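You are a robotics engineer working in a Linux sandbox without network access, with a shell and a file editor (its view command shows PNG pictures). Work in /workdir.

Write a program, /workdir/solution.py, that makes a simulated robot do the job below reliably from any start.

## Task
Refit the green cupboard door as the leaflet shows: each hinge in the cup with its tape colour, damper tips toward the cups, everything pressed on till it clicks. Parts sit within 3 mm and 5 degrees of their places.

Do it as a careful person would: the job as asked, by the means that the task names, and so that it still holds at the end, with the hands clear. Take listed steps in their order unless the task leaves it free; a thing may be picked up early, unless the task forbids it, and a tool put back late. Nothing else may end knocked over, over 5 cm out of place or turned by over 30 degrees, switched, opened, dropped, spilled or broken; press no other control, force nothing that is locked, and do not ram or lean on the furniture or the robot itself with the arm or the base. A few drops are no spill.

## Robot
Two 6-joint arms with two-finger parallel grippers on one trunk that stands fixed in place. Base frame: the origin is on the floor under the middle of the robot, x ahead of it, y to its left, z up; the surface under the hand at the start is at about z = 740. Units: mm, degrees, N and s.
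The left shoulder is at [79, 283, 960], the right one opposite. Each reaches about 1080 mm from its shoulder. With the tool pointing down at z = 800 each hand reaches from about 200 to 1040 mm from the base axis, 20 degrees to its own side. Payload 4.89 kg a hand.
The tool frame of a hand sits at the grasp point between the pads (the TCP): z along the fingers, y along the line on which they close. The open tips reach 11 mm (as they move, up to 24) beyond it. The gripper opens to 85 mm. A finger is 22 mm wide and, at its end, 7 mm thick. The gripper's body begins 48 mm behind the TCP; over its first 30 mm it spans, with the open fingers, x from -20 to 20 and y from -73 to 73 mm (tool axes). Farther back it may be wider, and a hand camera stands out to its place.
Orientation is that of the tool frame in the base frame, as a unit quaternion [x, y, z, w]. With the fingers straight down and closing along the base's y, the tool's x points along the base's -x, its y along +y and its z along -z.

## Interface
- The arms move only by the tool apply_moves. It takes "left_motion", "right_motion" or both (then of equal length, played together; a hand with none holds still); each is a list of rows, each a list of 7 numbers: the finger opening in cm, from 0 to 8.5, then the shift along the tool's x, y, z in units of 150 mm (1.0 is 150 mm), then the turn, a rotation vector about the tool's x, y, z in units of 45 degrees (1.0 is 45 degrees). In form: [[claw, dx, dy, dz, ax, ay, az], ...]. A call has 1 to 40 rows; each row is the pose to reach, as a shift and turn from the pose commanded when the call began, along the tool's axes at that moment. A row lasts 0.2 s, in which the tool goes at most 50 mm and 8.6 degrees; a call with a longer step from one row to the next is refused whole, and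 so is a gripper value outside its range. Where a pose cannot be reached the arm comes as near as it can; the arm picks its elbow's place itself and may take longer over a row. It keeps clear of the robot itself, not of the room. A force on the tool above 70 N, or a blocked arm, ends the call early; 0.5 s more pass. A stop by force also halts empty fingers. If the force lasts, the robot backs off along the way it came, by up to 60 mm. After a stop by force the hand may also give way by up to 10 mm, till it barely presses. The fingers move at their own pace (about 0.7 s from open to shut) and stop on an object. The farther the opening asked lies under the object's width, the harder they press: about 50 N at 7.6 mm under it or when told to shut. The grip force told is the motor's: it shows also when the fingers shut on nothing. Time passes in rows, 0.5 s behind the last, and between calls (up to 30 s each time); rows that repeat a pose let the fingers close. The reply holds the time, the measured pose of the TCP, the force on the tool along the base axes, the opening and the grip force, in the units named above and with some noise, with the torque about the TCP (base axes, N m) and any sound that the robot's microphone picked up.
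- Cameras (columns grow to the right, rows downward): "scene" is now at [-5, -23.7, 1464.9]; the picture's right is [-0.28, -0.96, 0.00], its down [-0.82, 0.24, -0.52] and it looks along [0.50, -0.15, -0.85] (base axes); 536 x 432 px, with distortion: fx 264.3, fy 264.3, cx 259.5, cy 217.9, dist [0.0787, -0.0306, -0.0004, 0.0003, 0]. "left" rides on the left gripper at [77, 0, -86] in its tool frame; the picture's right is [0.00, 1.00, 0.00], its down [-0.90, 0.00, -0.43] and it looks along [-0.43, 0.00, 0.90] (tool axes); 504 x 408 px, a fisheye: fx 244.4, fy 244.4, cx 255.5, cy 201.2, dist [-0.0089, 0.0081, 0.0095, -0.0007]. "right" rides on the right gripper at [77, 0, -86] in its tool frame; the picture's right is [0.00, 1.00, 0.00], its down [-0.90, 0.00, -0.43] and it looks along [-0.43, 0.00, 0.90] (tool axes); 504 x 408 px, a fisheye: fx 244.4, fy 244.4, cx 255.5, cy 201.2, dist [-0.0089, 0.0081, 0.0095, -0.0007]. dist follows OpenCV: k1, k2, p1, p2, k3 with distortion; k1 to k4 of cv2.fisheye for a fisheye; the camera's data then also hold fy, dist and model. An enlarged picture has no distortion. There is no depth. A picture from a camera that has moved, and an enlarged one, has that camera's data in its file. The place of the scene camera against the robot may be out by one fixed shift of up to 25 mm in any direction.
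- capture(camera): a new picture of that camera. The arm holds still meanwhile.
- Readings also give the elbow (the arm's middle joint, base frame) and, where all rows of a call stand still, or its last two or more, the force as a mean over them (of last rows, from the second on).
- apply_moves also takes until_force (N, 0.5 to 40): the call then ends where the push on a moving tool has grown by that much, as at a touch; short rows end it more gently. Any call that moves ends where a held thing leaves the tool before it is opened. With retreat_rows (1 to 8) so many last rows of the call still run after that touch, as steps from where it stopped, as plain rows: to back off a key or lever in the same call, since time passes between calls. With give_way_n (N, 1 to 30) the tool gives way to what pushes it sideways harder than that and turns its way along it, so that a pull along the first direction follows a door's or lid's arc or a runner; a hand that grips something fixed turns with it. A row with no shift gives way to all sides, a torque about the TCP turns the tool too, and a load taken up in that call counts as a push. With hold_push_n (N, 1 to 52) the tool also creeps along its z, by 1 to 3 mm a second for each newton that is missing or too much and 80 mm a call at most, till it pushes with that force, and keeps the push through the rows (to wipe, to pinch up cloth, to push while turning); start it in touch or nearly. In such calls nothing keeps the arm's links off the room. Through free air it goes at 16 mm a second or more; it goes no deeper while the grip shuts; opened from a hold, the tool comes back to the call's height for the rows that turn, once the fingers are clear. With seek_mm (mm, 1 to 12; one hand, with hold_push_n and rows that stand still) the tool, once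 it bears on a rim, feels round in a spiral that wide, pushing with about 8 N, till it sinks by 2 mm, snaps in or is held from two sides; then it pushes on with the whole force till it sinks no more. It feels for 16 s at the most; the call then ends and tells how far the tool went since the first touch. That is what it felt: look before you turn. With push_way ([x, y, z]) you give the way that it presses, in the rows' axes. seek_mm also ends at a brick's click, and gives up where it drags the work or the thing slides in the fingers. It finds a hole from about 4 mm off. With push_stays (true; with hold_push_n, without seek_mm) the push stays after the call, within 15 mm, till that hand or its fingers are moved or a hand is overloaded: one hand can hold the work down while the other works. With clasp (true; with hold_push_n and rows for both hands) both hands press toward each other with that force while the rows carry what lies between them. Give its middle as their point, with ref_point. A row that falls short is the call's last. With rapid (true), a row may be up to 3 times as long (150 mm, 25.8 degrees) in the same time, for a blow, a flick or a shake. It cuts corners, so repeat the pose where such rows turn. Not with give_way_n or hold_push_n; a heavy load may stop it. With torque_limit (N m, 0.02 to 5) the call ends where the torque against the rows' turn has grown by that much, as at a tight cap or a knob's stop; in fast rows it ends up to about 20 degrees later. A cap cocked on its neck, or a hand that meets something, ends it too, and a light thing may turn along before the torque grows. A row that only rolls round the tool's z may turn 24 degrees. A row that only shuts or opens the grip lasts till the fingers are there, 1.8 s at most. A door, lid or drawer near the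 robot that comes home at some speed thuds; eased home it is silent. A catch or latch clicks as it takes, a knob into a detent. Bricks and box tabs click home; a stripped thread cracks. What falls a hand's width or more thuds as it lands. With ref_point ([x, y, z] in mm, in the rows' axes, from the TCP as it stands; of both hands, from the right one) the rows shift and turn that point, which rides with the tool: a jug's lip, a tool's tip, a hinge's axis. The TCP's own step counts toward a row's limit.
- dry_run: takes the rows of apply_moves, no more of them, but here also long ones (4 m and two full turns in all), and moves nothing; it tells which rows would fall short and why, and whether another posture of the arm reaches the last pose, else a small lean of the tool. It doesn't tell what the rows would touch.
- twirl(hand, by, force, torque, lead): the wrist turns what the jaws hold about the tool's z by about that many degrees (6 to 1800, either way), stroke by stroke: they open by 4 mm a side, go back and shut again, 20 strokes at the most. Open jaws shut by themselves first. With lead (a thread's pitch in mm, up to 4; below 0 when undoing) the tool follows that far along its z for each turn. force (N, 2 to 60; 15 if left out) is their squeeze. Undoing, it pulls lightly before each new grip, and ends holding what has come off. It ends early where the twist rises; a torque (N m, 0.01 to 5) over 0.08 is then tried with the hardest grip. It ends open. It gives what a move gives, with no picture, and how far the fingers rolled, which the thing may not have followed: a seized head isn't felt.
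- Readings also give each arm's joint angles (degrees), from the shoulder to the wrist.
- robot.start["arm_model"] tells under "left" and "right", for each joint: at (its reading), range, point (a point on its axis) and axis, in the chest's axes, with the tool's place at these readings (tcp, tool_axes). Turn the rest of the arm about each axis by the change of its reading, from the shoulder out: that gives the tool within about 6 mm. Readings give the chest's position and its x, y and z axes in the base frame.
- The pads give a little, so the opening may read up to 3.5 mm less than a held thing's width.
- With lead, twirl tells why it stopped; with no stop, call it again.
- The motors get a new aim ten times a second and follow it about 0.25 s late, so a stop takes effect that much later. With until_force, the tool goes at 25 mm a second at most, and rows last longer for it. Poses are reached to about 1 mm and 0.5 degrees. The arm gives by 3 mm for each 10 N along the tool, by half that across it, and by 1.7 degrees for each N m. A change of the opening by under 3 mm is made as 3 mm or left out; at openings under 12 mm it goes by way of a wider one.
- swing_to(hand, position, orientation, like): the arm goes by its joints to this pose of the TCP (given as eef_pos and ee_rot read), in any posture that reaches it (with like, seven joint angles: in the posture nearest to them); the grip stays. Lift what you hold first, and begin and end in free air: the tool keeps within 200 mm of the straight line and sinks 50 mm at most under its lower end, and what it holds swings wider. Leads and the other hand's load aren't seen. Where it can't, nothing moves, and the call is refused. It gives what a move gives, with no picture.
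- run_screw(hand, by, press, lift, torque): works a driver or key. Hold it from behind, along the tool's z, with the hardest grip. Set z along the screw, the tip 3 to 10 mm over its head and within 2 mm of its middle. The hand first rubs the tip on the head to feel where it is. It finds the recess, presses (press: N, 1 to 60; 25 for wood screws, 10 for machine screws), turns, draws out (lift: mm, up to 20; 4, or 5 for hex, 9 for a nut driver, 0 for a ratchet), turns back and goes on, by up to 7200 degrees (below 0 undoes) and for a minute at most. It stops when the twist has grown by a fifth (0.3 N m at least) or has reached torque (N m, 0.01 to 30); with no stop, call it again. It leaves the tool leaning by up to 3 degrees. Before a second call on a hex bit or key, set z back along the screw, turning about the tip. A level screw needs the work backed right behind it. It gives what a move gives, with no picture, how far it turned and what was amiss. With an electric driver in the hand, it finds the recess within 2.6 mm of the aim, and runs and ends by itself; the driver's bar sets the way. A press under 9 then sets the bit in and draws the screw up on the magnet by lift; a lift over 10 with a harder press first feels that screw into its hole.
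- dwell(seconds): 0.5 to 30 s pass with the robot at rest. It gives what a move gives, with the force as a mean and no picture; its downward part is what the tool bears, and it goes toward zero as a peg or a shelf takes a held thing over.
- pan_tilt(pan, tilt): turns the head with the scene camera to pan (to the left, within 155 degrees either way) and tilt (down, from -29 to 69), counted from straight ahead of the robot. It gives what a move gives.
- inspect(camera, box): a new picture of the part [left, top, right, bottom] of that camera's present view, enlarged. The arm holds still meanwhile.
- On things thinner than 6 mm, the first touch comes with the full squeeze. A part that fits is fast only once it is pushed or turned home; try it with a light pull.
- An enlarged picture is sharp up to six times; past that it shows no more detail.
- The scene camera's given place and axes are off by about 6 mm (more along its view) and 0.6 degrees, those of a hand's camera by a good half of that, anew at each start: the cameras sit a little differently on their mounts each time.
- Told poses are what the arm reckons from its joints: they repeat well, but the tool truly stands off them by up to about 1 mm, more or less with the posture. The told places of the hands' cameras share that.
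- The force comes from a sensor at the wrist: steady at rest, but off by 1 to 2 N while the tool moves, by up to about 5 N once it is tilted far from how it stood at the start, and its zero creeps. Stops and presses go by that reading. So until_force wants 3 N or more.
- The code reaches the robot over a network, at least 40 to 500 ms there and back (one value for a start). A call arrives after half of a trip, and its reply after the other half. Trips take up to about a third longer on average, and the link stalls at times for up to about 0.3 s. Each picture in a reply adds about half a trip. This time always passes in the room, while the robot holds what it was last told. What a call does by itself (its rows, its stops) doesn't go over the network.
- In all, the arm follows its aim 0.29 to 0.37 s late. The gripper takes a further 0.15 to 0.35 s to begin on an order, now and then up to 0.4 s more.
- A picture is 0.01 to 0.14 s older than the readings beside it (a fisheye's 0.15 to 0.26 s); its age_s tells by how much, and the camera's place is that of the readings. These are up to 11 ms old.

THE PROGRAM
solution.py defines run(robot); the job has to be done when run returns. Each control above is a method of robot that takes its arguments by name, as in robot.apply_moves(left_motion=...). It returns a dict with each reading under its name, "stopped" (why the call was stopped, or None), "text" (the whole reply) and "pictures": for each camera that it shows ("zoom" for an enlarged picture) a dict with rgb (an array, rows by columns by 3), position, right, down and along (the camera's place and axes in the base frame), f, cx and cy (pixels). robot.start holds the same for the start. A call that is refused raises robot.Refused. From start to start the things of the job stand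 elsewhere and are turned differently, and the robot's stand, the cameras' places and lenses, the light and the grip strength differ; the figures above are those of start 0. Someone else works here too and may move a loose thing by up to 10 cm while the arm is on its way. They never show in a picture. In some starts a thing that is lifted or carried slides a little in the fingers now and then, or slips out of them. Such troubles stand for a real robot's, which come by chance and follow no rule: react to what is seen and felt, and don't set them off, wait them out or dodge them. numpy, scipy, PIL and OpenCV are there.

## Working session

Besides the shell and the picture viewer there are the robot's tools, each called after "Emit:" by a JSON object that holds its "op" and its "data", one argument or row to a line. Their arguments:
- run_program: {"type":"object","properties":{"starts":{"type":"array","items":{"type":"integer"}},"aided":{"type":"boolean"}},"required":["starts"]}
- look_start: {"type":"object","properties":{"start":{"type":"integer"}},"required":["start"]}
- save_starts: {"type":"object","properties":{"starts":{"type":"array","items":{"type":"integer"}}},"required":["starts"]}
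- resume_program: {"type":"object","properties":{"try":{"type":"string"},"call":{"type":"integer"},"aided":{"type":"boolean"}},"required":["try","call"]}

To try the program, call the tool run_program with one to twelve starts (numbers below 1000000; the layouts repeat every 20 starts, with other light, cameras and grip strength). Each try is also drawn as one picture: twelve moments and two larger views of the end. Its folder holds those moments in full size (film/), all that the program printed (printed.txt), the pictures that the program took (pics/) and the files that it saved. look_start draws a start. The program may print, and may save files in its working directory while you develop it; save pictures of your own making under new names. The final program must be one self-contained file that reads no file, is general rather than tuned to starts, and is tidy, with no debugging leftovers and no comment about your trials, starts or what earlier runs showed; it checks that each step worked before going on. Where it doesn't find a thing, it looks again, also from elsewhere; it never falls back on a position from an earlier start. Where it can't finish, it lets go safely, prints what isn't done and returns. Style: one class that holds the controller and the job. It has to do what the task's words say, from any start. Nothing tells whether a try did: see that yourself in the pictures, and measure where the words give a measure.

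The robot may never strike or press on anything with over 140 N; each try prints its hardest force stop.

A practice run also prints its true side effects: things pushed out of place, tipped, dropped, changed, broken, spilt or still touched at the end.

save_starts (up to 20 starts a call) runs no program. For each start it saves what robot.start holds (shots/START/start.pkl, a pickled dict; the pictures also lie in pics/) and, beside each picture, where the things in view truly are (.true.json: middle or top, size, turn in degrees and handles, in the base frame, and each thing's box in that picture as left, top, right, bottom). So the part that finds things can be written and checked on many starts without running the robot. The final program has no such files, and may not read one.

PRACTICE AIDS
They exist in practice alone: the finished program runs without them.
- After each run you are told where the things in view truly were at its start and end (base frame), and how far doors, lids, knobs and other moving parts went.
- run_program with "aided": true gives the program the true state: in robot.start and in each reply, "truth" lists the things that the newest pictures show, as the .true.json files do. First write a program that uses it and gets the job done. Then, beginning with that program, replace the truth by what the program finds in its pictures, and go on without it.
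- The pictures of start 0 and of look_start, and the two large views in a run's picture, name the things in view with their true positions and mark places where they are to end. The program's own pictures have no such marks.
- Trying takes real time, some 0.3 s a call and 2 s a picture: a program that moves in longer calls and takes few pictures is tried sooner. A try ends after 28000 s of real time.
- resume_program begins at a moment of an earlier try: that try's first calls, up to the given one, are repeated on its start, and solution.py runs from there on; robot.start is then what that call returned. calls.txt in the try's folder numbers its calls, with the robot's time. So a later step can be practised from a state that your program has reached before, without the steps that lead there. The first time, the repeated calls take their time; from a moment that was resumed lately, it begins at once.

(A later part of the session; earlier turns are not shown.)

```bash
cd /workdir; ls; wc -l dev/*.py; cat dev/g0.py dev/g1.py
```

```text
dev
pics
runs
shots
solution.py
start0
   61 dev/base.py
   38 dev/dbg.py
   19 dev/e1.py
   26 dev/e2.py
   44 dev/e3.py
   38 dev/e4.py
   10 dev/e5.py
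  112 dev/g0.py
  243 dev/g1.py
   84 dev/g2.py
  344 dev/g3.py
  161 dev/g4.py
  371 dev/g5.py
   24 dev/geo_hinge.py
   42 dev/geo_rest.py
  103 dev/lib.py
   17 dev/mont.py
   44 dev/t_find.py
   56 dev/x0.py
 1837 total
"""Refits the cupboard door: hinges, flange covers, dampers, arm covers and buffers."""
import functools
import itertools
from types import SimpleNamespace as Record

import cv2
import numpy as np
from scipy import ndimage
from scipy.spatial.transform import Rotation

HANDS = ("left", "right")
X, Y, Z = np.eye(3)


# ---------------------------------------------------------------- rigid motions

def unit(v):
    v = np.asarray(v, float)
    return v / (np.linalg.norm(v, axis=-1, keepdims=True) + 1e-12)


def frame(rot=None, pos=(0, 0, 0)):
    out = np.eye(4)
    if rot is not None:
        out[:3, :3] = rot
    out[:3, 3] = pos
    return out


def shift(*pos):
    return frame(None, pos if len(pos) == 3 else pos[0])


def turn(axis, degrees):
    return frame(cv2.Rodrigues(np.radians(degrees) * np.asarray(axis, float))[0])


def twist(v):
    """The motion with shift v[:3] (mm) and rotation vector v[3:] (radians)."""
    return frame(cv2.Rodrigues(np.asarray(v[3:], float))[0], v[:3])


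def untwist(pose):
    return np.r_[pose[:3, 3], Rotation.from_matrix(pose[:3, :3]).as_rotvec()]


def inverse(pose):
    return frame(pose[:3, :3].T, -pose[:3, :3].T @ pose[:3, 3])


def carry(pose, points):
    return np.asarray(points, float) @ pose[:3, :3].T + pose[:3, 3]


def angle_between(a, b):
    return float(np.degrees(np.arccos(np.clip(unit(a) @ unit(b), -1, 1))))


def apart(a, b):
    """Distance and angle between two poses."""
    v = untwist(inverse(a) @ b)
    return float(np.linalg.norm(v[:3])), float(np.degrees(np.linalg.norm(v[3:])))


def yaw_of(pose):
    return float(np.degrees(np.arctan2(pose[1, 0], pose[0, 0])))


DOWN = turn(Y, 180)


# ---------------------------------------------------------------- arm kinematics

def arm_geometry(start, hand):
    """Link lengths and joint ranges of one arm, from the robot's own model."""
    model = start["arm_model"][hand]
    point, axis = np.array(model["point"]), np.array(model["axis"])
    across, tool_z = axis[1], np.array(model["tool_axes"])[2]
    flat = lambda v: np.linalg.norm(v - across * (v @ across))
    return Record(
        base=point[0] + start["chest position"], side=-np.sign(axis[0][2]),
        offset=(point[5] - point[0]) @ across, upper=flat(point[3] - point[1]),
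        fore=flat(point[4] - point[3]), wrist=abs((point[6] - point[5]) @ axis[5]),
        tool=(np.array(model["tcp"]) - point[5]) @ tool_z,
        range=np.delete(np.array(model["range"]), 2, axis=0))


def solve_arm(arm, poses):
    """Joint angles, their margin (below 0: out of reach) and the link ends, for many tool poses."""
    poses = np.asarray(poses).reshape(-1, 4, 4)
    tool_x, tool_z = poses[:, :3, 0], poses[:, :3, 2]
    centre = poses[:, :3, 3] - arm.tool * tool_z - arm.base
    radius = np.hypot(centre[:, 0], centre[:, 1])
    heading = np.arctan2(centre[:, 1], centre[:, 0]) - np.arcsin(np.clip(arm.offset / radius, -1, 1))
    out = np.stack([np.cos(heading), np.sin(heading), 0 * heading], 1)
    across = np.cross(Z, out)
    wrist_axis = unit(np.cross(tool_z, across))
    wrist = centre - arm.wrist * wrist_axis
    u, h = (wrist * out).sum(1), wrist[:, 2]
    span = np.hypot(u, h)
    bend = np.arccos(np.clip((span ** 2 - arm.upper ** 2 - arm.fore ** 2) / (2 * arm.upper * arm.fore), -1, 1))
    lift = np.arctan2(u, h) - np.arctan2(arm.fore * np.sin(bend), arm.upper + arm.fore * np.cos(bend))
    pitch = np.arctan2(wrist_axis[:, 2], (wrist_axis * out).sum(1))
    swivel = np.arccos(np.clip(-arm.side * (tool_z * across).sum(1), -1, 1))
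    roll = arm.side * np.arctan2((np.cross(wrist_axis, tool_x) * tool_z).sum(1), -(wrist_axis * tool_x).sum(1))
    joints = np.degrees(np.stack([-arm.side * heading, lift, bend, lift + bend + pitch, swivel, roll], 1))
    margin = np.minimum(joints - arm.range[:, 0], arm.range[:, 1] - joints).min(1)
    margin = np.min([margin, (radius - abs(arm.offset)) / 4 - 4, joints[:, 2] - 14,
                     joints[:, 4] - 14, 166 - joints[:, 4]], axis=0)
    elbow = arm.upper * (np.sin(lift)[:, None] * out + np.cos(lift)[:, None] * Z)
    links = np.stack([elbow, wrist - arm.offset * across, wrist, centre], 1) + arm.base
    return joints, margin, links


# ---------------------------------------------------------------- solids and their edges

def edge_rows(points, tangent, first, second, radius=0.0, side=0.0):
    """Edge samples: point, tangent, the two face normals, rounding radius, side of a cylinder."""
    columns = [np.broadcast_to(c, points.shape) for c in (points, tangent, first, second)]
    return np.column_stack(columns + [np.full(len(points), radius), np.full(len(points), side)])


def between(a, b, spacing):
    count = max(1, int(np.linalg.norm(np.subtract(b, a)) / spacing + 0.37))
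    return np.asarray(a, float) + np.outer((np.arange(count) + 0.5) / count, np.subtract(b, a))


def box(xs, ys, zs, rounding=0.0, spacing=2.0):
    low, high = np.sort(np.array([xs, ys, zs], float), axis=1).T
    middle, half = (low + high) / 2, (high - low) / 2
    inner, rows = half - rounding, []
    for k in range(3):
        along, first, second = np.roll(np.eye(3), -k, axis=0)
        for a, b in itertools.product((-1, 1), repeat=2):
            centre = middle + (a * first + b * second) * inner
            points = between(centre - along * inner, centre + along * inner, spacing)
            rows.append(edge_rows(points, along, a * first, b * second, rounding))
    planes = np.column_stack([np.vstack([np.eye(3), -np.eye(3)]), np.r_[high, -low] - 0.2 * rounding])
    return Record(edges=np.vstack(rows), planes=planes, frame=shift(middle), half=half)


def circle(centre, axis, radius, spacing):
    count = max(10, int(2 * np.pi * radius / spacing + 0.37))
    angles = np.arange(count) * 2 * np.pi / count
    first = np.roll(axis, 1)
    outward = np.outer(np.cos(angles), first) + np.outer(np.sin(angles), np.cross(axis, first))
    return np.asarray(centre, float) + radius * outward, outward


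def lathe(origin, axis, profile, spacing=2.0):
    """A convex round solid; profile lists (place along the axis, radius) in rising order."""
    origin, profile = np.asarray(origin, float), np.asarray(profile, float)
    slopes = unit(np.diff(profile, axis=0)[:, ::-1] * [-1, 1])
    normals, rows = np.vstack([[-1, 0], slopes, [1, 0]]), []
    for k, (place, radius) in enumerate(profile):
        points, outward = circle(origin + place * axis, axis, radius, spacing)
        first, second = (n[0] * axis + n[1] * outward for n in normals[k:k + 2])
        rows.append(edge_rows(points, np.cross(axis, outward), first, second))
        if k and radius == profile[k - 1, 1]:
            points = between(origin + profile[k - 1, 0] * axis, origin + place * axis, spacing)
            rows += [edge_rows(points, axis, axis, axis, radius, side) for side in (-1, 1)]
    radius, (low, high) = profile[:, 1].max(), profile[[0, -1], 0]
    walls = np.vstack([circle(origin, axis, 1, 0.5)[1], axis, -axis])
    planes = np.column_stack([walls, walls @ origin + np.r_[[0.97 * radius] * (len(walls) - 2), high, -low]])
    return Record(edges=np.vstack(rows), planes=planes, frame=shift(origin + axis * (low + high) / 2),
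                  half=radius * (1 - axis) + axis * (high - low) / 2)


def disc(centre, radius, spacing=2.0):
    """The rim of a hole or spot on a face that looks along z."""
    points, outward = circle(centre, Z, radius, spacing)
    return edge_rows(points, np.cross(Z, outward), Z, Z)


def placed_edges(rows, pose):
    directions = (rows[:, 3:12].reshape(-1, 3) @ pose[:3, :3].T).reshape(-1, 9)
    return np.column_stack([carry(pose, rows[:, :3]), directions, rows[:, 12:]])


def placed(solid, pose):
    normals = solid.planes[:, :3] @ pose[:3, :3].T
    planes = np.column_stack([normals, solid.planes[:, 3] + normals @ pose[:3, 3]])
    return Record(edges=placed_edges(solid.edges, pose), planes=planes, frame=pose @ solid.frame, half=solid.half)


def shape(solids, marks=(), **more):
    """Convex solids and flat marks, put together."""
    edges = [s.edges for s in solids] + list(marks)
    signs = np.array(list(itertools.product((-1, 1), repeat=3)))
    corners = np.vstack([carry(s.frame, s.half * signs) for s in solids])
    return Record(edges=np.vstack(edges), owner=np.repeat(np.arange(len(edges)), [len(e) for e in edges]),
                  planes=np.vstack([s.planes for s in solids]),
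                  firsts=np.cumsum([0] + [len(s.planes) for s in solids[:-1]]),
                  frames=np.array([s.frame for s in solids]), halves=np.array([s.half for s in solids]),
                  corners=corners, centre=(corners.min(0) + corners.max(0)) / 2,
                  size=np.ptp(corners, axis=0), solids=solids, marks=marks, **more)


def joined(things):
    """One shape out of several (shape, pose) pairs."""
    return shape([placed(solid, pose) for body, pose in things for solid in body.solids],
                 [placed_edges(mark, pose) for body, pose in things for mark in body.marks])


def ray_hits(body, points, eye):
    """For each point and solid: does the solid lie between the point and the eye?"""
    rays = eye - points
    points = points + 0.15 * unit(rays)
    room, rate = body.planes[:, 3] - points @ body.planes[:, :3].T, rays @ body.planes[:, :3].T
    cross = room / np.where(np.abs(rate) < 1e-9, 1e-9, rate)
    enter = np.maximum.reduceat(np.where(rate <= -1e-9, cross, 0), body.firsts, axis=1)
    leave = np.minimum.reduceat(np.where(rate > -1e-9, cross, 1), body.firsts, axis=1)
    return np.maximum(enter, 0) < leave


def edge_points(rows, eye):
    """Where the edge samples appear from the eye, which of them face it, and which are creases."""
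    points, tangent, first, second = rows[:, 0:3], rows[:, 3:6], rows[:, 6:9], rows[:, 9:12]
    radius, side = rows[:, 12], rows[:, 13]
    sight = eye - points
    facing = (first * sight).sum(1) > 0, (second * sight).sum(1) > 0
    crease = facing[0] & facing[1] & (side == 0)
    across, middle = unit(np.cross(tangent, sight)), unit(first + second)
    across *= np.where(side == 0, np.sign((across * middle).sum(1)), side)[:, None]
    points = points + radius[:, None] * np.where(crease[:, None], middle, across)
    return points, facing[0] | facing[1] | (side != 0), crease & (radius > 0)


def visible_edges(body, eye, screens=()):
    """Index, place and softness of the edge samples seen from the eye (in the body's frame)."""
    points, facing, soft = edge_points(body.edges, eye)
    index = np.flatnonzero(facing)
    hits = ray_hits(body, points[index], eye)
    index = index[~(hits & (body.owner[index, None] != np.arange(hits.shape[1]))).any(1)]
    for other, to_other in screens:
        index = index[~ray_hits(other, carry(to_other, points[index]), carry(to_other, eye)).any(1)]
    return index, points[index], soft[index]


# ---------------------------------------------------------------- pictures

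FREE = (0.01,) * 6
NEARBY = (0.25, 0.25, 0.25, 0.06, 0.06, 0.06)
LYING_FLAT = (0.05, 0.05, 20, 100, 100, 0.1)


def project(view, points):
    """Pixels of points that are given in the camera's frame."""
    return view.f * points[..., :2] / np.maximum(points[..., 2:], 1.0) + view.centre


def in_picture(view, pixels, margin=0):
    height, width = view.rgb.shape[:2]
    return ((pixels >= margin) & (pixels <= np.array([width, height]) - 1 - margin)).all(-1)


def sample(image, pixels):
    pixels = pixels.astype(np.float32)
    return cv2.remap(image, pixels[..., 0], pixels[..., 1], cv2.INTER_LINEAR, borderMode=cv2.BORDER_REPLICATE)


def match_edges(view, body, to_camera, reach, screens=()):
    """Looks for each visible model edge in the picture, up to `reach` mm to either side."""
    eye = inverse(to_camera)[:3, 3]
    index, points, soft = visible_edges(body, eye, screens)
    pixels = project(view, carry(to_camera, points))
    heading = project(view, carry(to_camera, points + 0.1 * body.edges[index, 3:6])) - pixels
    scale = view.f / np.linalg.norm(points - eye, axis=1)
    keep = in_picture(view, pixels, 3) & (np.linalg.norm(heading, axis=1) > 0.02 * scale)
    if keep.sum() < 4:
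        return None
    index, points, soft, pixels, scale = index[keep], points[keep], soft[keep], pixels[keep], scale[keep].mean()
    tangent = unit(heading[keep])
    normal = tangent[:, ::-1] * [1, -1]
    span = max(reach * scale, 1.6)
    stride = max(0.6, span / 20)
    steps = np.arange(-int(span / stride) - 3, int(span / stride) + 4) * stride
    line = pixels[:, None] + steps[:, None] * normal[:, None]
    image = view.smooth if stride < 1.2 else cv2.GaussianBlur(view.smooth, (0, 0), 0.6 * stride)
    profile = sum(sample(image, line + k * tangent[:, None]).astype(np.float32) for k in (-1.5, 0, 1.5)) / 3
    slope = np.linalg.norm(profile[:, 2:] - profile[:, :-2], axis=2) / (2 * min(stride, 1.0))
    contrast = (slope / (profile[:, 1:-1].mean(2) + 45))[:, 1:-1]
    before, here, after = slope[:, :-2], slope[:, 1:-1], slope[:, 2:]
    strength = np.where((here >= before) & (here > after), contrast ** 2 / (contrast ** 2 + 0.035 ** 2), 0)
    steps = steps[2:-2]
    best = np.argmax(strength * np.exp(-0.7 * (steps / span) ** 2), axis=1)
    pick = lambda a: a[np.arange(len(best)), best]
    bend = np.minimum(pick(before) - 2 * pick(here) + pick(after), -1e-6)
    offset = steps[best] + stride * np.clip(0.5 * (pick(before) - pick(after)) / bend, -0.5, 0.5)
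    return Record(view=view, index=index, points=points, soft=soft, normal=normal, scale=scale,
                  found=pixels + offset[:, None] * normal, strength=pick(strength), miss=offset / scale,
                  weight=pick(strength) * np.where(soft, 0.15, 1.0))


def misses(match, to_camera):
    """How far, in mm, the model's edge points lie from the edges found for them."""
    pixels = project(match.view, carry(to_camera, match.points))
    return ((pixels - match.found) * match.normal).sum(1) / match.scale


def robust_step(residuals, size, weight, width, stiffness):
    """One reweighted Gauss-Newton solution of residuals(step) = 0; returns it with its normal matrix."""
    base = residuals(np.zeros(size))
    slopes = np.column_stack([(residuals(1e-4 * e) - base) / 1e-4 for e in np.eye(size)])
    step = np.zeros(size)
    for spread in (2.5 * width, 1.5 * width, width, width):
        w = weight / (1 + ((base + slopes @ step) / spread) ** 2) ** 2
        normal = slopes.T @ (slopes * w[:, None]) + stiffness[0]
        step = np.linalg.solve(normal, stiffness[1] - slopes.T @ (w * base))
    return step, normal


def screens_for(others, pose):
    return [(body, inverse(place) @ pose) for body, place in others]


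def refine(body, pose, views, reaches, others=(), trust=FREE):
    """Fits the pose of a body to the edges in the views; trust (per mm, per degree) holds it to the guess."""
    guess, pivot = pose, shift(body.centre)
    stiffness = np.diag((np.array(trust) * np.repeat([1, 57.3], 3)) ** 2)
    for reach in reaches:
        matches = [match_edges(v, body, inverse(v.pose) @ pose, reach, screens_for([*others, *v.screens], pose))
                   for v in views]
        matches = [m for m in matches if m]
        if not matches:
            break
        before = [inverse(m.view.pose) @ pose @ pivot for m in matches]

        def residuals(step):
            change = twist(step) @ inverse(pivot)
            return np.concatenate([misses(m, b @ change) for m, b in zip(matches, before)])

        pull = stiffness @ untwist(inverse(pose @ pivot) @ guess @ pivot)
        step, _ = robust_step(residuals, 6, np.concatenate([m.weight for m in matches]),
                              max(0.15, reach / 3), (stiffness, pull))
        pose = pose @ pivot @ twist(step) @ inverse(pivot)
    return pose


def agreement(body, pose, views, tolerance, others=(), discount=None):
    """The share of the body's visible edges that the views show within the tolerance, and their number."""
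    total = count = 0.0
    for view in views:
        match = match_edges(view, body, inverse(view.pose) @ pose, 2 * tolerance,
                            screens_for([*others, *view.screens], pose))
        if match:
            weight = np.where(match.soft, 0.5, 1.0)
            allowed = tolerance + 0.4 * match.soft
            support = match.strength * np.exp(-0.5 * (match.miss / allowed) ** 2)
            if discount:
                borrowed = sample(view.known, match.found[None])[0] > 0
                support = np.where(borrowed, np.minimum(support, discount), support)
            total += weight @ support
            count += weight.sum()
    return total / max(count, 1.0), count
```

```bash
cd /workdir; cat dev/g2.py dev/g3.py
```

```text
# ---------------------------------------------------------------- the things of the job

SIDES = (1, -1)
DOOR_HEIGHT = 31.0
CUP, DOWEL, BUFFER_HOLE = np.array([87.5, 105, 0]), np.array([-9.5, 23.5, 0]), np.array([-88, 150, 0])


def mirrored(point, side):
    return point * [1, side, 1]


def door_shape():
    """Origin in the middle of the top face; the cups lie toward +x."""
    marks = [disc(mirrored(CUP, s), 17.75) for s in SIDES]
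    marks += [disc(mirrored(CUP, s) + mirrored(DOWEL, t), 4.47, 1.5) for s in SIDES for t in SIDES]
    marks += [disc(mirrored(BUFFER_HOLE, s), 3.47, 1.3) for s in SIDES]
    return shape([box((-110, 110), (-180, 180), (-19, 0), 0, 4)], marks)


def jig_shape():
    """The rail and the stops round the door, in the door's frame."""
    solids, screws = [box((140, 170), (-125, 125), (-DOOR_HEIGHT, 4), 1, 4)], []
    for s in SIDES:
        solids.append(box((-30, 30), (s * 181.2, s * 193.1), (-DOOR_HEIGHT, -7.6), 1, 4))
        screws.append(disc((155, s * 60, 4.3), 3.8))
        for t in SIDES:
            solids.append(box((t * 111.2, t * 123), (s * 128, s * 168), (-19, -7.6), 1, 4))
            solids.append(box((t * 80, t * 123.2), (s * 120, s * 172.5), (-DOOR_HEIGHT, -19), 1, 4))
            screws.append(disc((t * 18.2, s * 187.2, -7.3), 3.7))
    return shape(solids, screws)


def board_shape():
    return shape([box((-150, 150), (-55, 55), (0, 10), 0, 4), box((106, 117), (-20, 20), (10, 25), 0.8, 3)],
                 [disc((-125, 0, 10), 3.6)])


def leaflet_shape():
    """Origin in the middle of the front foot; the sheet leans back toward +x."""
    return shape([placed(box((0, 1), (-210, 210), (0, 300), 0, 4), turn(Y, 28)),
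                  box((0, 193), (-210, 210), (0, 1), 0, 4)])


def hinge_shape():
    """Origin in the middle of the cup, level with the door's face; the arm lies toward +x."""
    solids = [lathe((0, 0, 0), Z, [(-11.3, 17.3), (0, 17.3)]), lathe((0, 0, 0), Z, [(0, 18.6), (0.45, 18.6)]),
              box((-18, -3), (-31, 31), (0, 1.6), 0.3), box((2.75, 12), (-7.4, 7.4), (0, 11.7), 1.2),
              box((9.2, 109.7), (-9.1, 9.1), (3.4, 19.4), 1.55), box((86.2, 104.9), (-9.25, 9.25), (3.25, 19.55), 1.55)]
    solids += [lathe(mirrored(DOWEL, s), Z, [(-9, 3.75), (0, 3.75)]) for s in SIDES]
    solids += [box((x - 0.73, x + 0.73), (-7.9, 7.9), (18.4, 20.35), 0.3) for x in (18.05, 51.1, 82.15)]
    return shape(solids, [disc((x, 0, 19.4), 3.55, 1.5) for x in (59.6, 73.6)], name="hinge", turns=1)


def legs(length, inner, outer, height):
    return [box((-length, length), (s * inner, s * outer), (0, height), 0.4) for s in SIDES]


def flange_cover_shape():
    return shape([box((-11.5, 11.5), (-35, 35), (2.9, 10.65), 1.55), *legs(11, 31.5, 35, 2.9)],
                 name="flange cover", turns=2)


def damper_shape():
    tip = lathe((0, 0, 18), X, [(-26.05, 2.6), (-25.15, 3.5), (-14.5, 3.5)], 1.5)
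    return shape([box((-14.5, 14.5), (-12.5, 12.5), (10.1, 24.1), 1.6), tip, *legs(14.5, 9.5, 12.55, 10.1)],
                 name="damper", turns=1)


def arm_cover_shape():
    return shape([box((-13.45, 13.45), (-12.45, 12.45), (10.05, 13.35), 1.27), *legs(13.45, 9.55, 12.55, 10.05)],
                 name="arm cover", turns=2)


def buffer_shape():
    return shape([lathe((0, 0, 0), Z, [(0, 7), (8.9, 7), (10.9, 4.96)], 1.4),
                  lathe((0, 0, 0), Z, [(-7.24, 1.75), (-6.04, 3), (0, 3)], 1.4)], name="buffer", turns=0)


DOOR, JIG, BOARD, LEAFLET = door_shape(), jig_shape(), board_shape(), leaflet_shape()
TABLE = shape([box((0, 900), (-1400, 0), (-25, 0), 0, 4.5)])
KINDS = HINGE, FLANGE_COVER, DAMPER, ARM_COVER, BUFFER = (
    hinge_shape(), flange_cover_shape(), damper_shape(), arm_cover_shape(), buffer_shape())


# ---------------------------------------------------------------- finding things

BINS, NEUTRAL, TEMPLATE_POINTS = 8, 0.38, 60


def tint(rgb):
    rgb = np.asarray(rgb, np.float32) + 12
    return rgb / rgb.mean(-1, keepdims=True)


def is_coloured(view, pixels):
    return np.linalg.norm(tint(sample(view.smooth, pixels[None])[0]) - view.grey, axis=1) > 0.2


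def pixels_of(view, points):
    return project(view, carry(inverse(view.pose), points))


def on_level(view, pixels, height):
    """Where the rays through the pixels meet a level plane."""
    rays = np.column_stack([(pixels - view.centre) / view.f, np.ones(len(pixels))]) @ view.pose[:3, :3].T
    return view.pose[:3, 3] + rays * ((height - view.pose[2, 3]) / np.minimum(rays[:, 2:], -0.05))


def picture_edges(view):
    """Pixels, directions and strengths of the edges in a picture."""
    image = view.smooth.astype(np.float32)
    slopes = np.stack([cv2.Sobel(image, cv2.CV_32F, k, 1 - k) for k in (1, 0)], -1)
    channel = (slopes ** 2).sum(-1).argmax(-1)
    slope = np.take_along_axis(slopes, channel[..., None, None], 2)[:, :, 0] / (image.mean(2)[..., None] + 45) / 5
    contrast = np.linalg.norm(slope, axis=2)
    least = max(0.018, 3.5 * np.median(contrast))
    across, down = np.moveaxis((slope * 4000).astype(np.int16), 2, 0).copy()
    rows, columns = np.nonzero(cv2.Canny(across, down, 4000 * least, 7000 * least, L2gradient=True))
    contrast = contrast[rows, columns]
    return (np.column_stack([columns, rows]).astype(float), unit(slope[rows, columns, ::-1] * [1, -1]),
            contrast ** 2 / (contrast ** 2 + 0.025 ** 2))


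def sift_edges(view, things, only_grey=True):
    """Keeps the edges that no known thing accounts for, and marks where the view is blind."""
    pixels, tangent, strength = view.edges
    blind, known = np.zeros((2, *view.rgb.shape[:2]), np.uint8)
    for body, pose in [*things, *view.screens]:
        to_camera = inverse(view.pose) @ pose
        corners = carry(to_camera, body.corners).reshape(-1, 8, 3)
        scale = view.f / max(np.linalg.norm(corners, axis=2).min(), 60)
        width = int(2.6 * scale + 1)
        if any(body is b for b in (DOOR, JIG, BOARD, TABLE)):
            index, points, _ = visible_edges(body, inverse(to_camera)[:3, 3])
            ends = points[:, None] + np.array([-2.4, 2.4])[:, None] * body.edges[index, None, 3:6]
            cv2.polylines(known, np.int32(project(view, carry(to_camera, ends)).clip(-9e3, 9e3)), False, 1, width)
            continue
        for solid in corners[corners[:, :, 2].max(1) > 1]:
            hull = cv2.convexHull(np.int32(project(view, solid).clip(-2e4, 2e4)))
            cv2.fillConvexPoly(blind, hull, 1)
            cv2.polylines(blind, [hull], True, 1, width)
    at = tuple(pixels.T[::-1].astype(int))
    keep = blind[at] == 0
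    if only_grey and len(pixels):
        normal = 3 * tangent[:, ::-1] * [1, -1]
        keep &= ~(is_coloured(view, pixels + normal) & is_coloured(view, pixels - normal))
    view.loose, view.shared = keep & (known[at] == 0), keep & (known[at] > 0)
    view.known, view.blind = known, blind


def level_grid(corner, size, cell):
    steps = np.stack(np.meshgrid(np.arange(size[0]), np.arange(size[1]), [0], indexing="ij"), -1)[:, :, 0]
    return corner + cell * steps


def direction_bins(tangent):
    return np.rint(np.arctan2(tangent[..., 1], tangent[..., 0]) * BINS / np.pi).astype(int) % BINS


def edge_map(view, corner, size, cell):
    """Edge strength by direction on a level grid, and which of its cells the view shows."""
    pixels, tangent, strength = view.edges
    points = on_level(view, pixels, corner[2])
    bins = direction_bins(on_level(view, pixels + tangent, corner[2]) - points)
    cells = np.rint((points - corner)[:, :2] / cell).astype(int)
    keep = ((cells >= 0) & (cells < size)).all(1)
    strength = strength * view.loose + NEUTRAL * view.shared
    out = np.zeros((BINS, *size), np.float32)
    np.maximum.at(out, (bins[keep], *cells[keep].T), strength[keep])
    grid = pixels_of(view, level_grid(corner, size, cell))
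    return out, in_picture(view, grid, 2) & (sample(view.blind, grid) == 0)


def spread(strength):
    strength = np.maximum(strength, 0.65 * np.maximum(np.roll(strength, 1, 0), np.roll(strength, -1, 0)))
    return np.maximum(strength, 0.7 * ndimage.maximum_filter(strength, (1, 3, 3)))


def find_outline(outline, views, corner, extent, yaws, cell=4.0):
    """The best pose, within an area, of an outline (edge samples) that lies flat at the corner's height."""
    rim = int(np.linalg.norm(outline[:, :2], axis=1).max() / cell) + 2
    size = (np.asarray(extent) / cell).astype(int)
    maps = [edge_map(v, corner - [rim * cell, rim * cell, 0], size + 2 * rim, cell) for v in views]
    support = sum((spread(strength) - NEUTRAL) * seen for strength, seen in maps)
    support /= np.maximum(sum(seen.astype(np.float32) for _, seen in maps), 1)
    best = -np.inf, None
    for yaw in yaws:
        rot = turn(Z, yaw)
        cells = np.rint(carry(rot, outline[:, :3])[:, :2] / cell).astype(int) + rim
        score = sum(support[k, i:i + size[0], j:j + size[1]]
                    for k, (i, j) in zip(direction_bins(carry(rot, outline[:, 3:6])), cells)) / len(outline)
        if score.max() > best[0]:
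            best = score.max(), shift(corner + cell * np.r_[np.unravel_index(score.argmax(), size), 0]) @ rot
    return best


def loose_spots(views, corner, extent, cell=4.0):
    """Places where edges of several directions crowd that nothing accounts for, the strongest first."""
    size = (np.asarray(extent) / cell).astype(int)
    angles = 2j * np.pi * np.arange(BINS) / BINS
    total, count = np.zeros((2, *size))
    for view in views:
        strength, seen = edge_map(view, corner, size, cell)
        strength = ndimage.gaussian_filter(strength * (strength > NEUTRAL + 0.01), (0, 8 / cell, 8 / cell))
        total += seen * np.sqrt(np.maximum(strength.sum(0) - np.abs(np.tensordot(np.exp(angles), strength, 1)), 0))
        count += seen
    crowd = (total / np.maximum(count, 1.3)) ** 2
    peaks = np.argwhere((crowd == ndimage.maximum_filter(crowd, 7)) & (crowd > 0.06))
    return [corner + cell * np.r_[p, 0] for p in peaks[np.argsort(-crowd[tuple(peaks.T)])]]


def sphere(count):
    height = 1 - (2 * np.arange(count) + 1) / count
    angle = np.arange(count) * np.pi * (3 - np.sqrt(5))
    radius = np.sqrt(1 - height ** 2)
    return np.column_stack([radius * np.cos(angle), radius * np.sin(angle), height])


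def tipped(a, b):
    """The least rotation that takes the direction a to b."""
    axis = np.cross(a, b)
    return turn(unit(axis) if np.linalg.norm(axis) > 1e-6 else unit(np.cross(a, [0.6, 0.8, 0])), angle_between(a, b))


def prepare_search(body):
    """Lists the ways in which a part can lie, and its outline from every side."""
    ups = np.vstack([np.eye(3), -np.eye(3), sphere(130)])
    if body.turns == 0:
        ups = np.array([turn(Y, a)[:3, 2] for a in range(0, 181, 15)])
    elif body.turns == 2:
        ups = ups[ups[:, 0] + 0.01 * ups[:, 1] >= 0]
    ups = ups[np.abs(ups) @ (body.size > 65) < 0.5]
    body.cell = float(np.clip(body.size.max() / 30, 1.5, 3.5))
    yaws = np.linspace(0, 360, int(np.pi * np.linalg.norm(body.size[:2]) / body.cell / 2.2), endpoint=False)
    body.lies = np.array([(turn(Z, yaw) @ tipped(up, Z))[:3, :3] for up in ups for yaw in yaws])
    body.sights, body.outlines, body.lengths = sphere(200), [], []
    for sight in body.sights:
        index, points, _ = visible_edges(body, body.centre + 300 * sight)
        length = np.cumsum(np.linalg.norm(np.cross(body.edges[index, 3:6], sight), axis=1))
        chosen = np.searchsorted(length, length[-1] * (np.arange(TEMPLATE_POINTS) + 0.5) / TEMPLATE_POINTS)
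        body.outlines.append(np.stack([points[chosen] - body.centre, body.edges[index[chosen], 3:6]]))
        body.lengths.append(length[-1])
    body.outlines, body.lengths = np.array(body.outlines), np.array(body.lengths)


def template_scores(body, view, centre, steps):
    """The support for each way the part can lie, at each cell of a level window round the centre."""
    rim = int(0.75 * np.linalg.norm(body.size) / body.cell) + 1
    width, reach = 2 * steps + 1, rim + steps
    strength, seen = edge_map(view, centre - reach * body.cell * (X + Y), (2 * reach + 1,) * 2, body.cell)
    support = np.rint(4 * np.where(seen, spread(strength), NEUTRAL)).astype(np.uint8)
    windows = np.lib.stride_tricks.sliding_window_view(support, (width, width), (1, 2)).reshape(-1, width ** 2)
    eye = view.pose[:3, 3] - centre
    sight = np.argmax(eye @ body.lies @ body.sights.T, axis=1)
    points, tangent = np.moveaxis(body.outlines[sight] @ body.lies.transpose(0, 2, 1)[:, None], 1, 0)
    flat, ahead = (eye + (p - eye) * eye[2] / (eye[2] - p[..., 2:]) for p in (points, points + tangent))
    cells = np.clip(np.rint(flat[..., :2] / body.cell).astype(int) + rim, 0, 2 * rim)
    rows = np.ravel_multi_index((direction_bins(ahead - flat), cells[..., 0], cells[..., 1]),
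                                (BINS, 2 * rim + 1, 2 * rim + 1))
    scores = np.zeros((len(rows), width ** 2), np.uint8)
    for column in rows.T:
        scores += windows[column]
    return scores.reshape(-1, width, width), body.lengths[sight]


def same_pose(body, a, b, distance, angle):
    if np.linalg.norm(carry(a, body.centre) - carry(b, body.centre)) > distance:
        return False
    if body.turns == 0:
        return angle_between(a[:3, 2], b[:3, 2]) < angle
    return any(apart(a @ turn(Z, 180 * k), b)[1] < angle for k in range(body.turns))


def guess_poses(body, views, spot, radius, floors, count):
    """The likeliest poses of a part whose middle is near the spot and that lies on one of the floors."""
    centre = np.r_[spot[:2], np.mean(floors) + 12]
    steps = int((radius + 7) / body.cell) + 1
    maps = [template_scores(body, v, centre, steps) for v in views]
    worth = lambda scores, lengths: (scores / (4.0 * TEMPLATE_POINTS) - NEUTRAL) * lengths
    hope = sum(worth(scores.max((1, 2)), lengths) for scores, lengths in maps)
    cells, found = np.arange(-steps, steps + 1), []
    for k in np.argsort(-hope)[:120]:
        depth = -((body.corners - body.centre) @ body.lies[k, 2]).min()
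        rises = np.arange(min(floors) - 3, max(floors) + 2, 3.0) + depth - centre[2]
        total = 0
        for view, (scores, lengths) in zip(views, maps):
            eye = view.pose[:3, 3] - centre
            i, j = (np.clip(np.rint(e + (cells - e) * eye[2] / (eye[2] - rises[:, None])).astype(int) + steps,
                            0, 2 * steps) for e in eye[:2] / body.cell)
            total = total + worth(scores[k][i[:, :, None], j[:, None]], lengths[k])
        level, i, j = np.unravel_index(total.argmax(), total.shape)
        middle = centre + [cells[i] * body.cell, cells[j] * body.cell, rises[level]]
        found.append((total.max() / len(views), frame(body.lies[k], middle) @ shift(-body.centre)))
    best = []
    for score, pose in sorted(found, key=lambda f: -f[0]):
        if len(best) < count and not any(same_pose(body, pose, other, 6, 22) for _, other in best):
            best.append((score, pose))
    return best


def coloured_share(body, pose, views):
    """How much of what the views show within the body's outline is coloured, as wood is."""
    corners = carry(pose, body.corners).reshape(-1, 8, 3)
    bulky = body.halves.prod(1) > 0.2 * body.halves.prod(1).max()
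    inside = (0.6 * corners + 0.4 * corners.mean(1, keepdims=True))[bulky].reshape(-1, 3)
    return float(np.mean([is_coloured(v, pixels_of(v, inside)).mean() for v in views]))


def judge(body, pose, views, others, tolerance):
    """A sighting: the share of the body's edges that are there, and how much edge length that explains."""
    share, count = agreement(body, pose, views, tolerance, others, 0.5)
    share -= 0.5 * max(0.0, coloured_share(body, pose, views) - 0.4)
    return Record(body=body, pose=pose, share=share, worth=(share - NEUTRAL) * count / len(views))


def polish(sighting, views, others, tolerance, tries):
    """Shakes a fitted pose a few times in case a better fit lies close by."""
    body, dice = sighting.body, np.random.default_rng(0)
    reaches = (3 * tolerance + 0.8, 3 * tolerance, 2 * tolerance, 1.5 * tolerance)
    lever = np.hypot(np.roll(body.size, 1), np.roll(body.size, 2)) / 2
    for _ in range(tries):
        shake = twist(dice.normal(size=6) * np.r_[0.8, 0.8, 1.2, 1.8 / lever])
        pose = sighting.pose @ shift(body.centre) @ shake @ shift(-body.centre)
        rival = judge(body, refine(body, pose, views, reaches, others, NEARBY), views, others, tolerance)
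        sighting = max(sighting, rival, key=lambda s: s.worth)
    up = sighting.pose[2, :3]
    face = np.sign(up) * (np.abs(up) == np.abs(up).max())
    if angle_between(up, face) < 14 and body is not HINGE and body is not BUFFER:
        pose = sighting.pose @ shift(body.centre) @ tipped(face, up) @ shift(-body.centre)
        trust = np.r_[NEARBY[:3], np.where(face, 0.06, 100)]
        level = judge(body, refine(body, pose, views, reaches, others, trust), views, others, tolerance)
        if level.share > sighting.share - 0.04:
            return level
    return sighting


def identify(spot, kinds, views, others, floors, tolerance):
    """The part that best accounts for the edges at a spot."""
    guesses = [(score, body, pose) for body in kinds
               for score, pose in guess_poses(body, views, spot, body.size.max() / 2, floors, 5)]
    guesses.sort(key=lambda g: -g[0])
    sightings = []
    for score, body, pose in guesses[:12]:
        if score > max(6, 0.5 * guesses[0][0]):
            pose = refine(body, pose, views, (1.3 * body.cell, body.cell, 1.3, 1.0, 1.7 * tolerance), others, NEARBY)
            sightings.append(judge(body, pose, views, others, tolerance))
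    sightings.sort(key=lambda s: -s.worth)
    leaders = [s for k, s in enumerate(sightings) if s.worth > 0.4 * sightings[0].worth
               and not any(t.body is s.body and same_pose(s.body, s.pose, t.pose, 5, 25) for t in sightings[:k])]
    return max((polish(s, views, others, tolerance, 6) for s in leaders[:3]), key=lambda s: s.worth, default=None)


# ---------------------------------------------------------------- cameras

def camera_pose(picture):
    axes = np.column_stack([picture["right"], picture["down"], picture["along"]])
    return frame(Rotation.from_matrix(axes).as_matrix(), picture["position"])


def view_of(picture, rgb):
    return Record(rgb=rgb, smooth=cv2.GaussianBlur(rgb, (0, 0), 0.8), f=picture["f"], screens=[],
                  centre=np.array([picture["cx"], picture["cy"]]), told=camera_pose(picture),
                  pose=camera_pose(picture))


def fisheye_pixel(lens, point):
    angle = np.radians(angle_between(point, Z))
    bent = angle * (1 + sum(k * angle ** (2 * n + 2) for n, k in enumerate(lens["dist"])))
    return np.array([lens["cx"], lens["cy"]]) + lens["f"] * bent * unit(point[:2])


def grey_of(views):
    """The tint that grey things have in these pictures."""
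    tints = np.concatenate([tint(v.rgb[::6, ::6]).reshape(-1, 3) for v in views])
    grey = np.ones(3)
    for share in (50, 40, 30):
        off = np.linalg.norm(tints - grey, axis=1)
        grey = np.median(tints[off <= np.percentile(off, share)], axis=0)
    return grey


def green_slab(picture, height):
    """The pose of the door-sized green patch in a picture of the head camera, if there is one."""
    matrix = np.array([[picture["f"], 0, picture["cx"]], [0, picture.get("fy", picture["f"]), picture["cy"]], [0, 0, 1]])
    view = view_of(picture, cv2.undistort(picture["rgb"], matrix, np.asarray(picture.get("dist", np.zeros(5)))))
    colour = tint(view.smooth) / grey_of([view])
    green = (colour[..., 1] - np.maximum(colour[..., 0], colour[..., 2]) > 0.07).astype(np.uint8)
    count, labels = cv2.connectedComponents(cv2.morphologyEx(green, cv2.MORPH_OPEN, np.ones((3, 3))))
    for label in np.argsort(-np.bincount(labels.ravel())[1:])[:4] + 1:
        points = on_level(view, np.argwhere(labels == label)[:, ::-1].astype(float), height)
        corners = cv2.boxPoints(cv2.minAreaRect(points[:, :2].astype(np.float32)))
        short, long = sorted((corners[1] - corners[0], corners[2] - corners[1]), key=np.linalg.norm)
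        if abs(np.linalg.norm(short) - 225) < 40 and abs(np.linalg.norm(long) - 360) < 45:
            short = short * np.sign(short @ corners.mean(0))
            return shift(*corners.mean(0), height) @ turn(Z, np.degrees(np.arctan2(short[1], short[0])))
    return None


def locate_door(view, guess, radius, yaws):
    """Finds the door in one picture, within a radius of the guess."""
    view.edges = picture_edges(view)
    sift_edges(view, [], only_grey=False)
    outline = DOOR.edges[DOOR.edges[:, 2] == 0]
    _, pose = find_outline(outline, [view], guess[:3, 3] - radius * (X + Y), (2 * radius, 2 * radius),
                           yaw_of(guess) + np.asarray(yaws), radius / 14)
    return refine(DOOR, pose, [view], (radius / 7, radius / 10, 1.5, 1, 1), [(JIG, pose)],
                  (0.02, 0.02, 0.02, 0.3, 0.3, 0.1))


def calibrate(views, door):
    """How the camera sits off its told place and where the door is, from the door's edges in all views."""
    error = np.eye(4)
    stiffness = np.diag(np.array([0.05] * 3 + [20] * 3 + [0.01] * 3 + [1e4, 1e4, 1]) ** 2)
    for reach in (None, None, 2, 1.2, 0.8, 0.6):
        matches = [match_edges(v, DOOR, inverse(v.told @ error) @ door if reach else inverse(v.pose) @ v.door,
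                               reach or 1.0, [(JIG, np.eye(4))]) for v in views]
        matches = [m for m in matches if m]

        def residuals(step):
            return np.concatenate([misses(m, inverse(m.view.told @ error @ twist(step[:6])) @ door @ twist(step[6:]))
                                   for m in matches])

        step, _ = robust_step(residuals, 12, np.concatenate([m.weight for m in matches]),
                              reach / 3 if reach else 4, (stiffness, np.zeros(12)))
        error, door = error @ twist(step[:6]), door @ twist(step[6:])
    return error, shift(door[:3, 3]) @ turn(Z, yaw_of(door))
```

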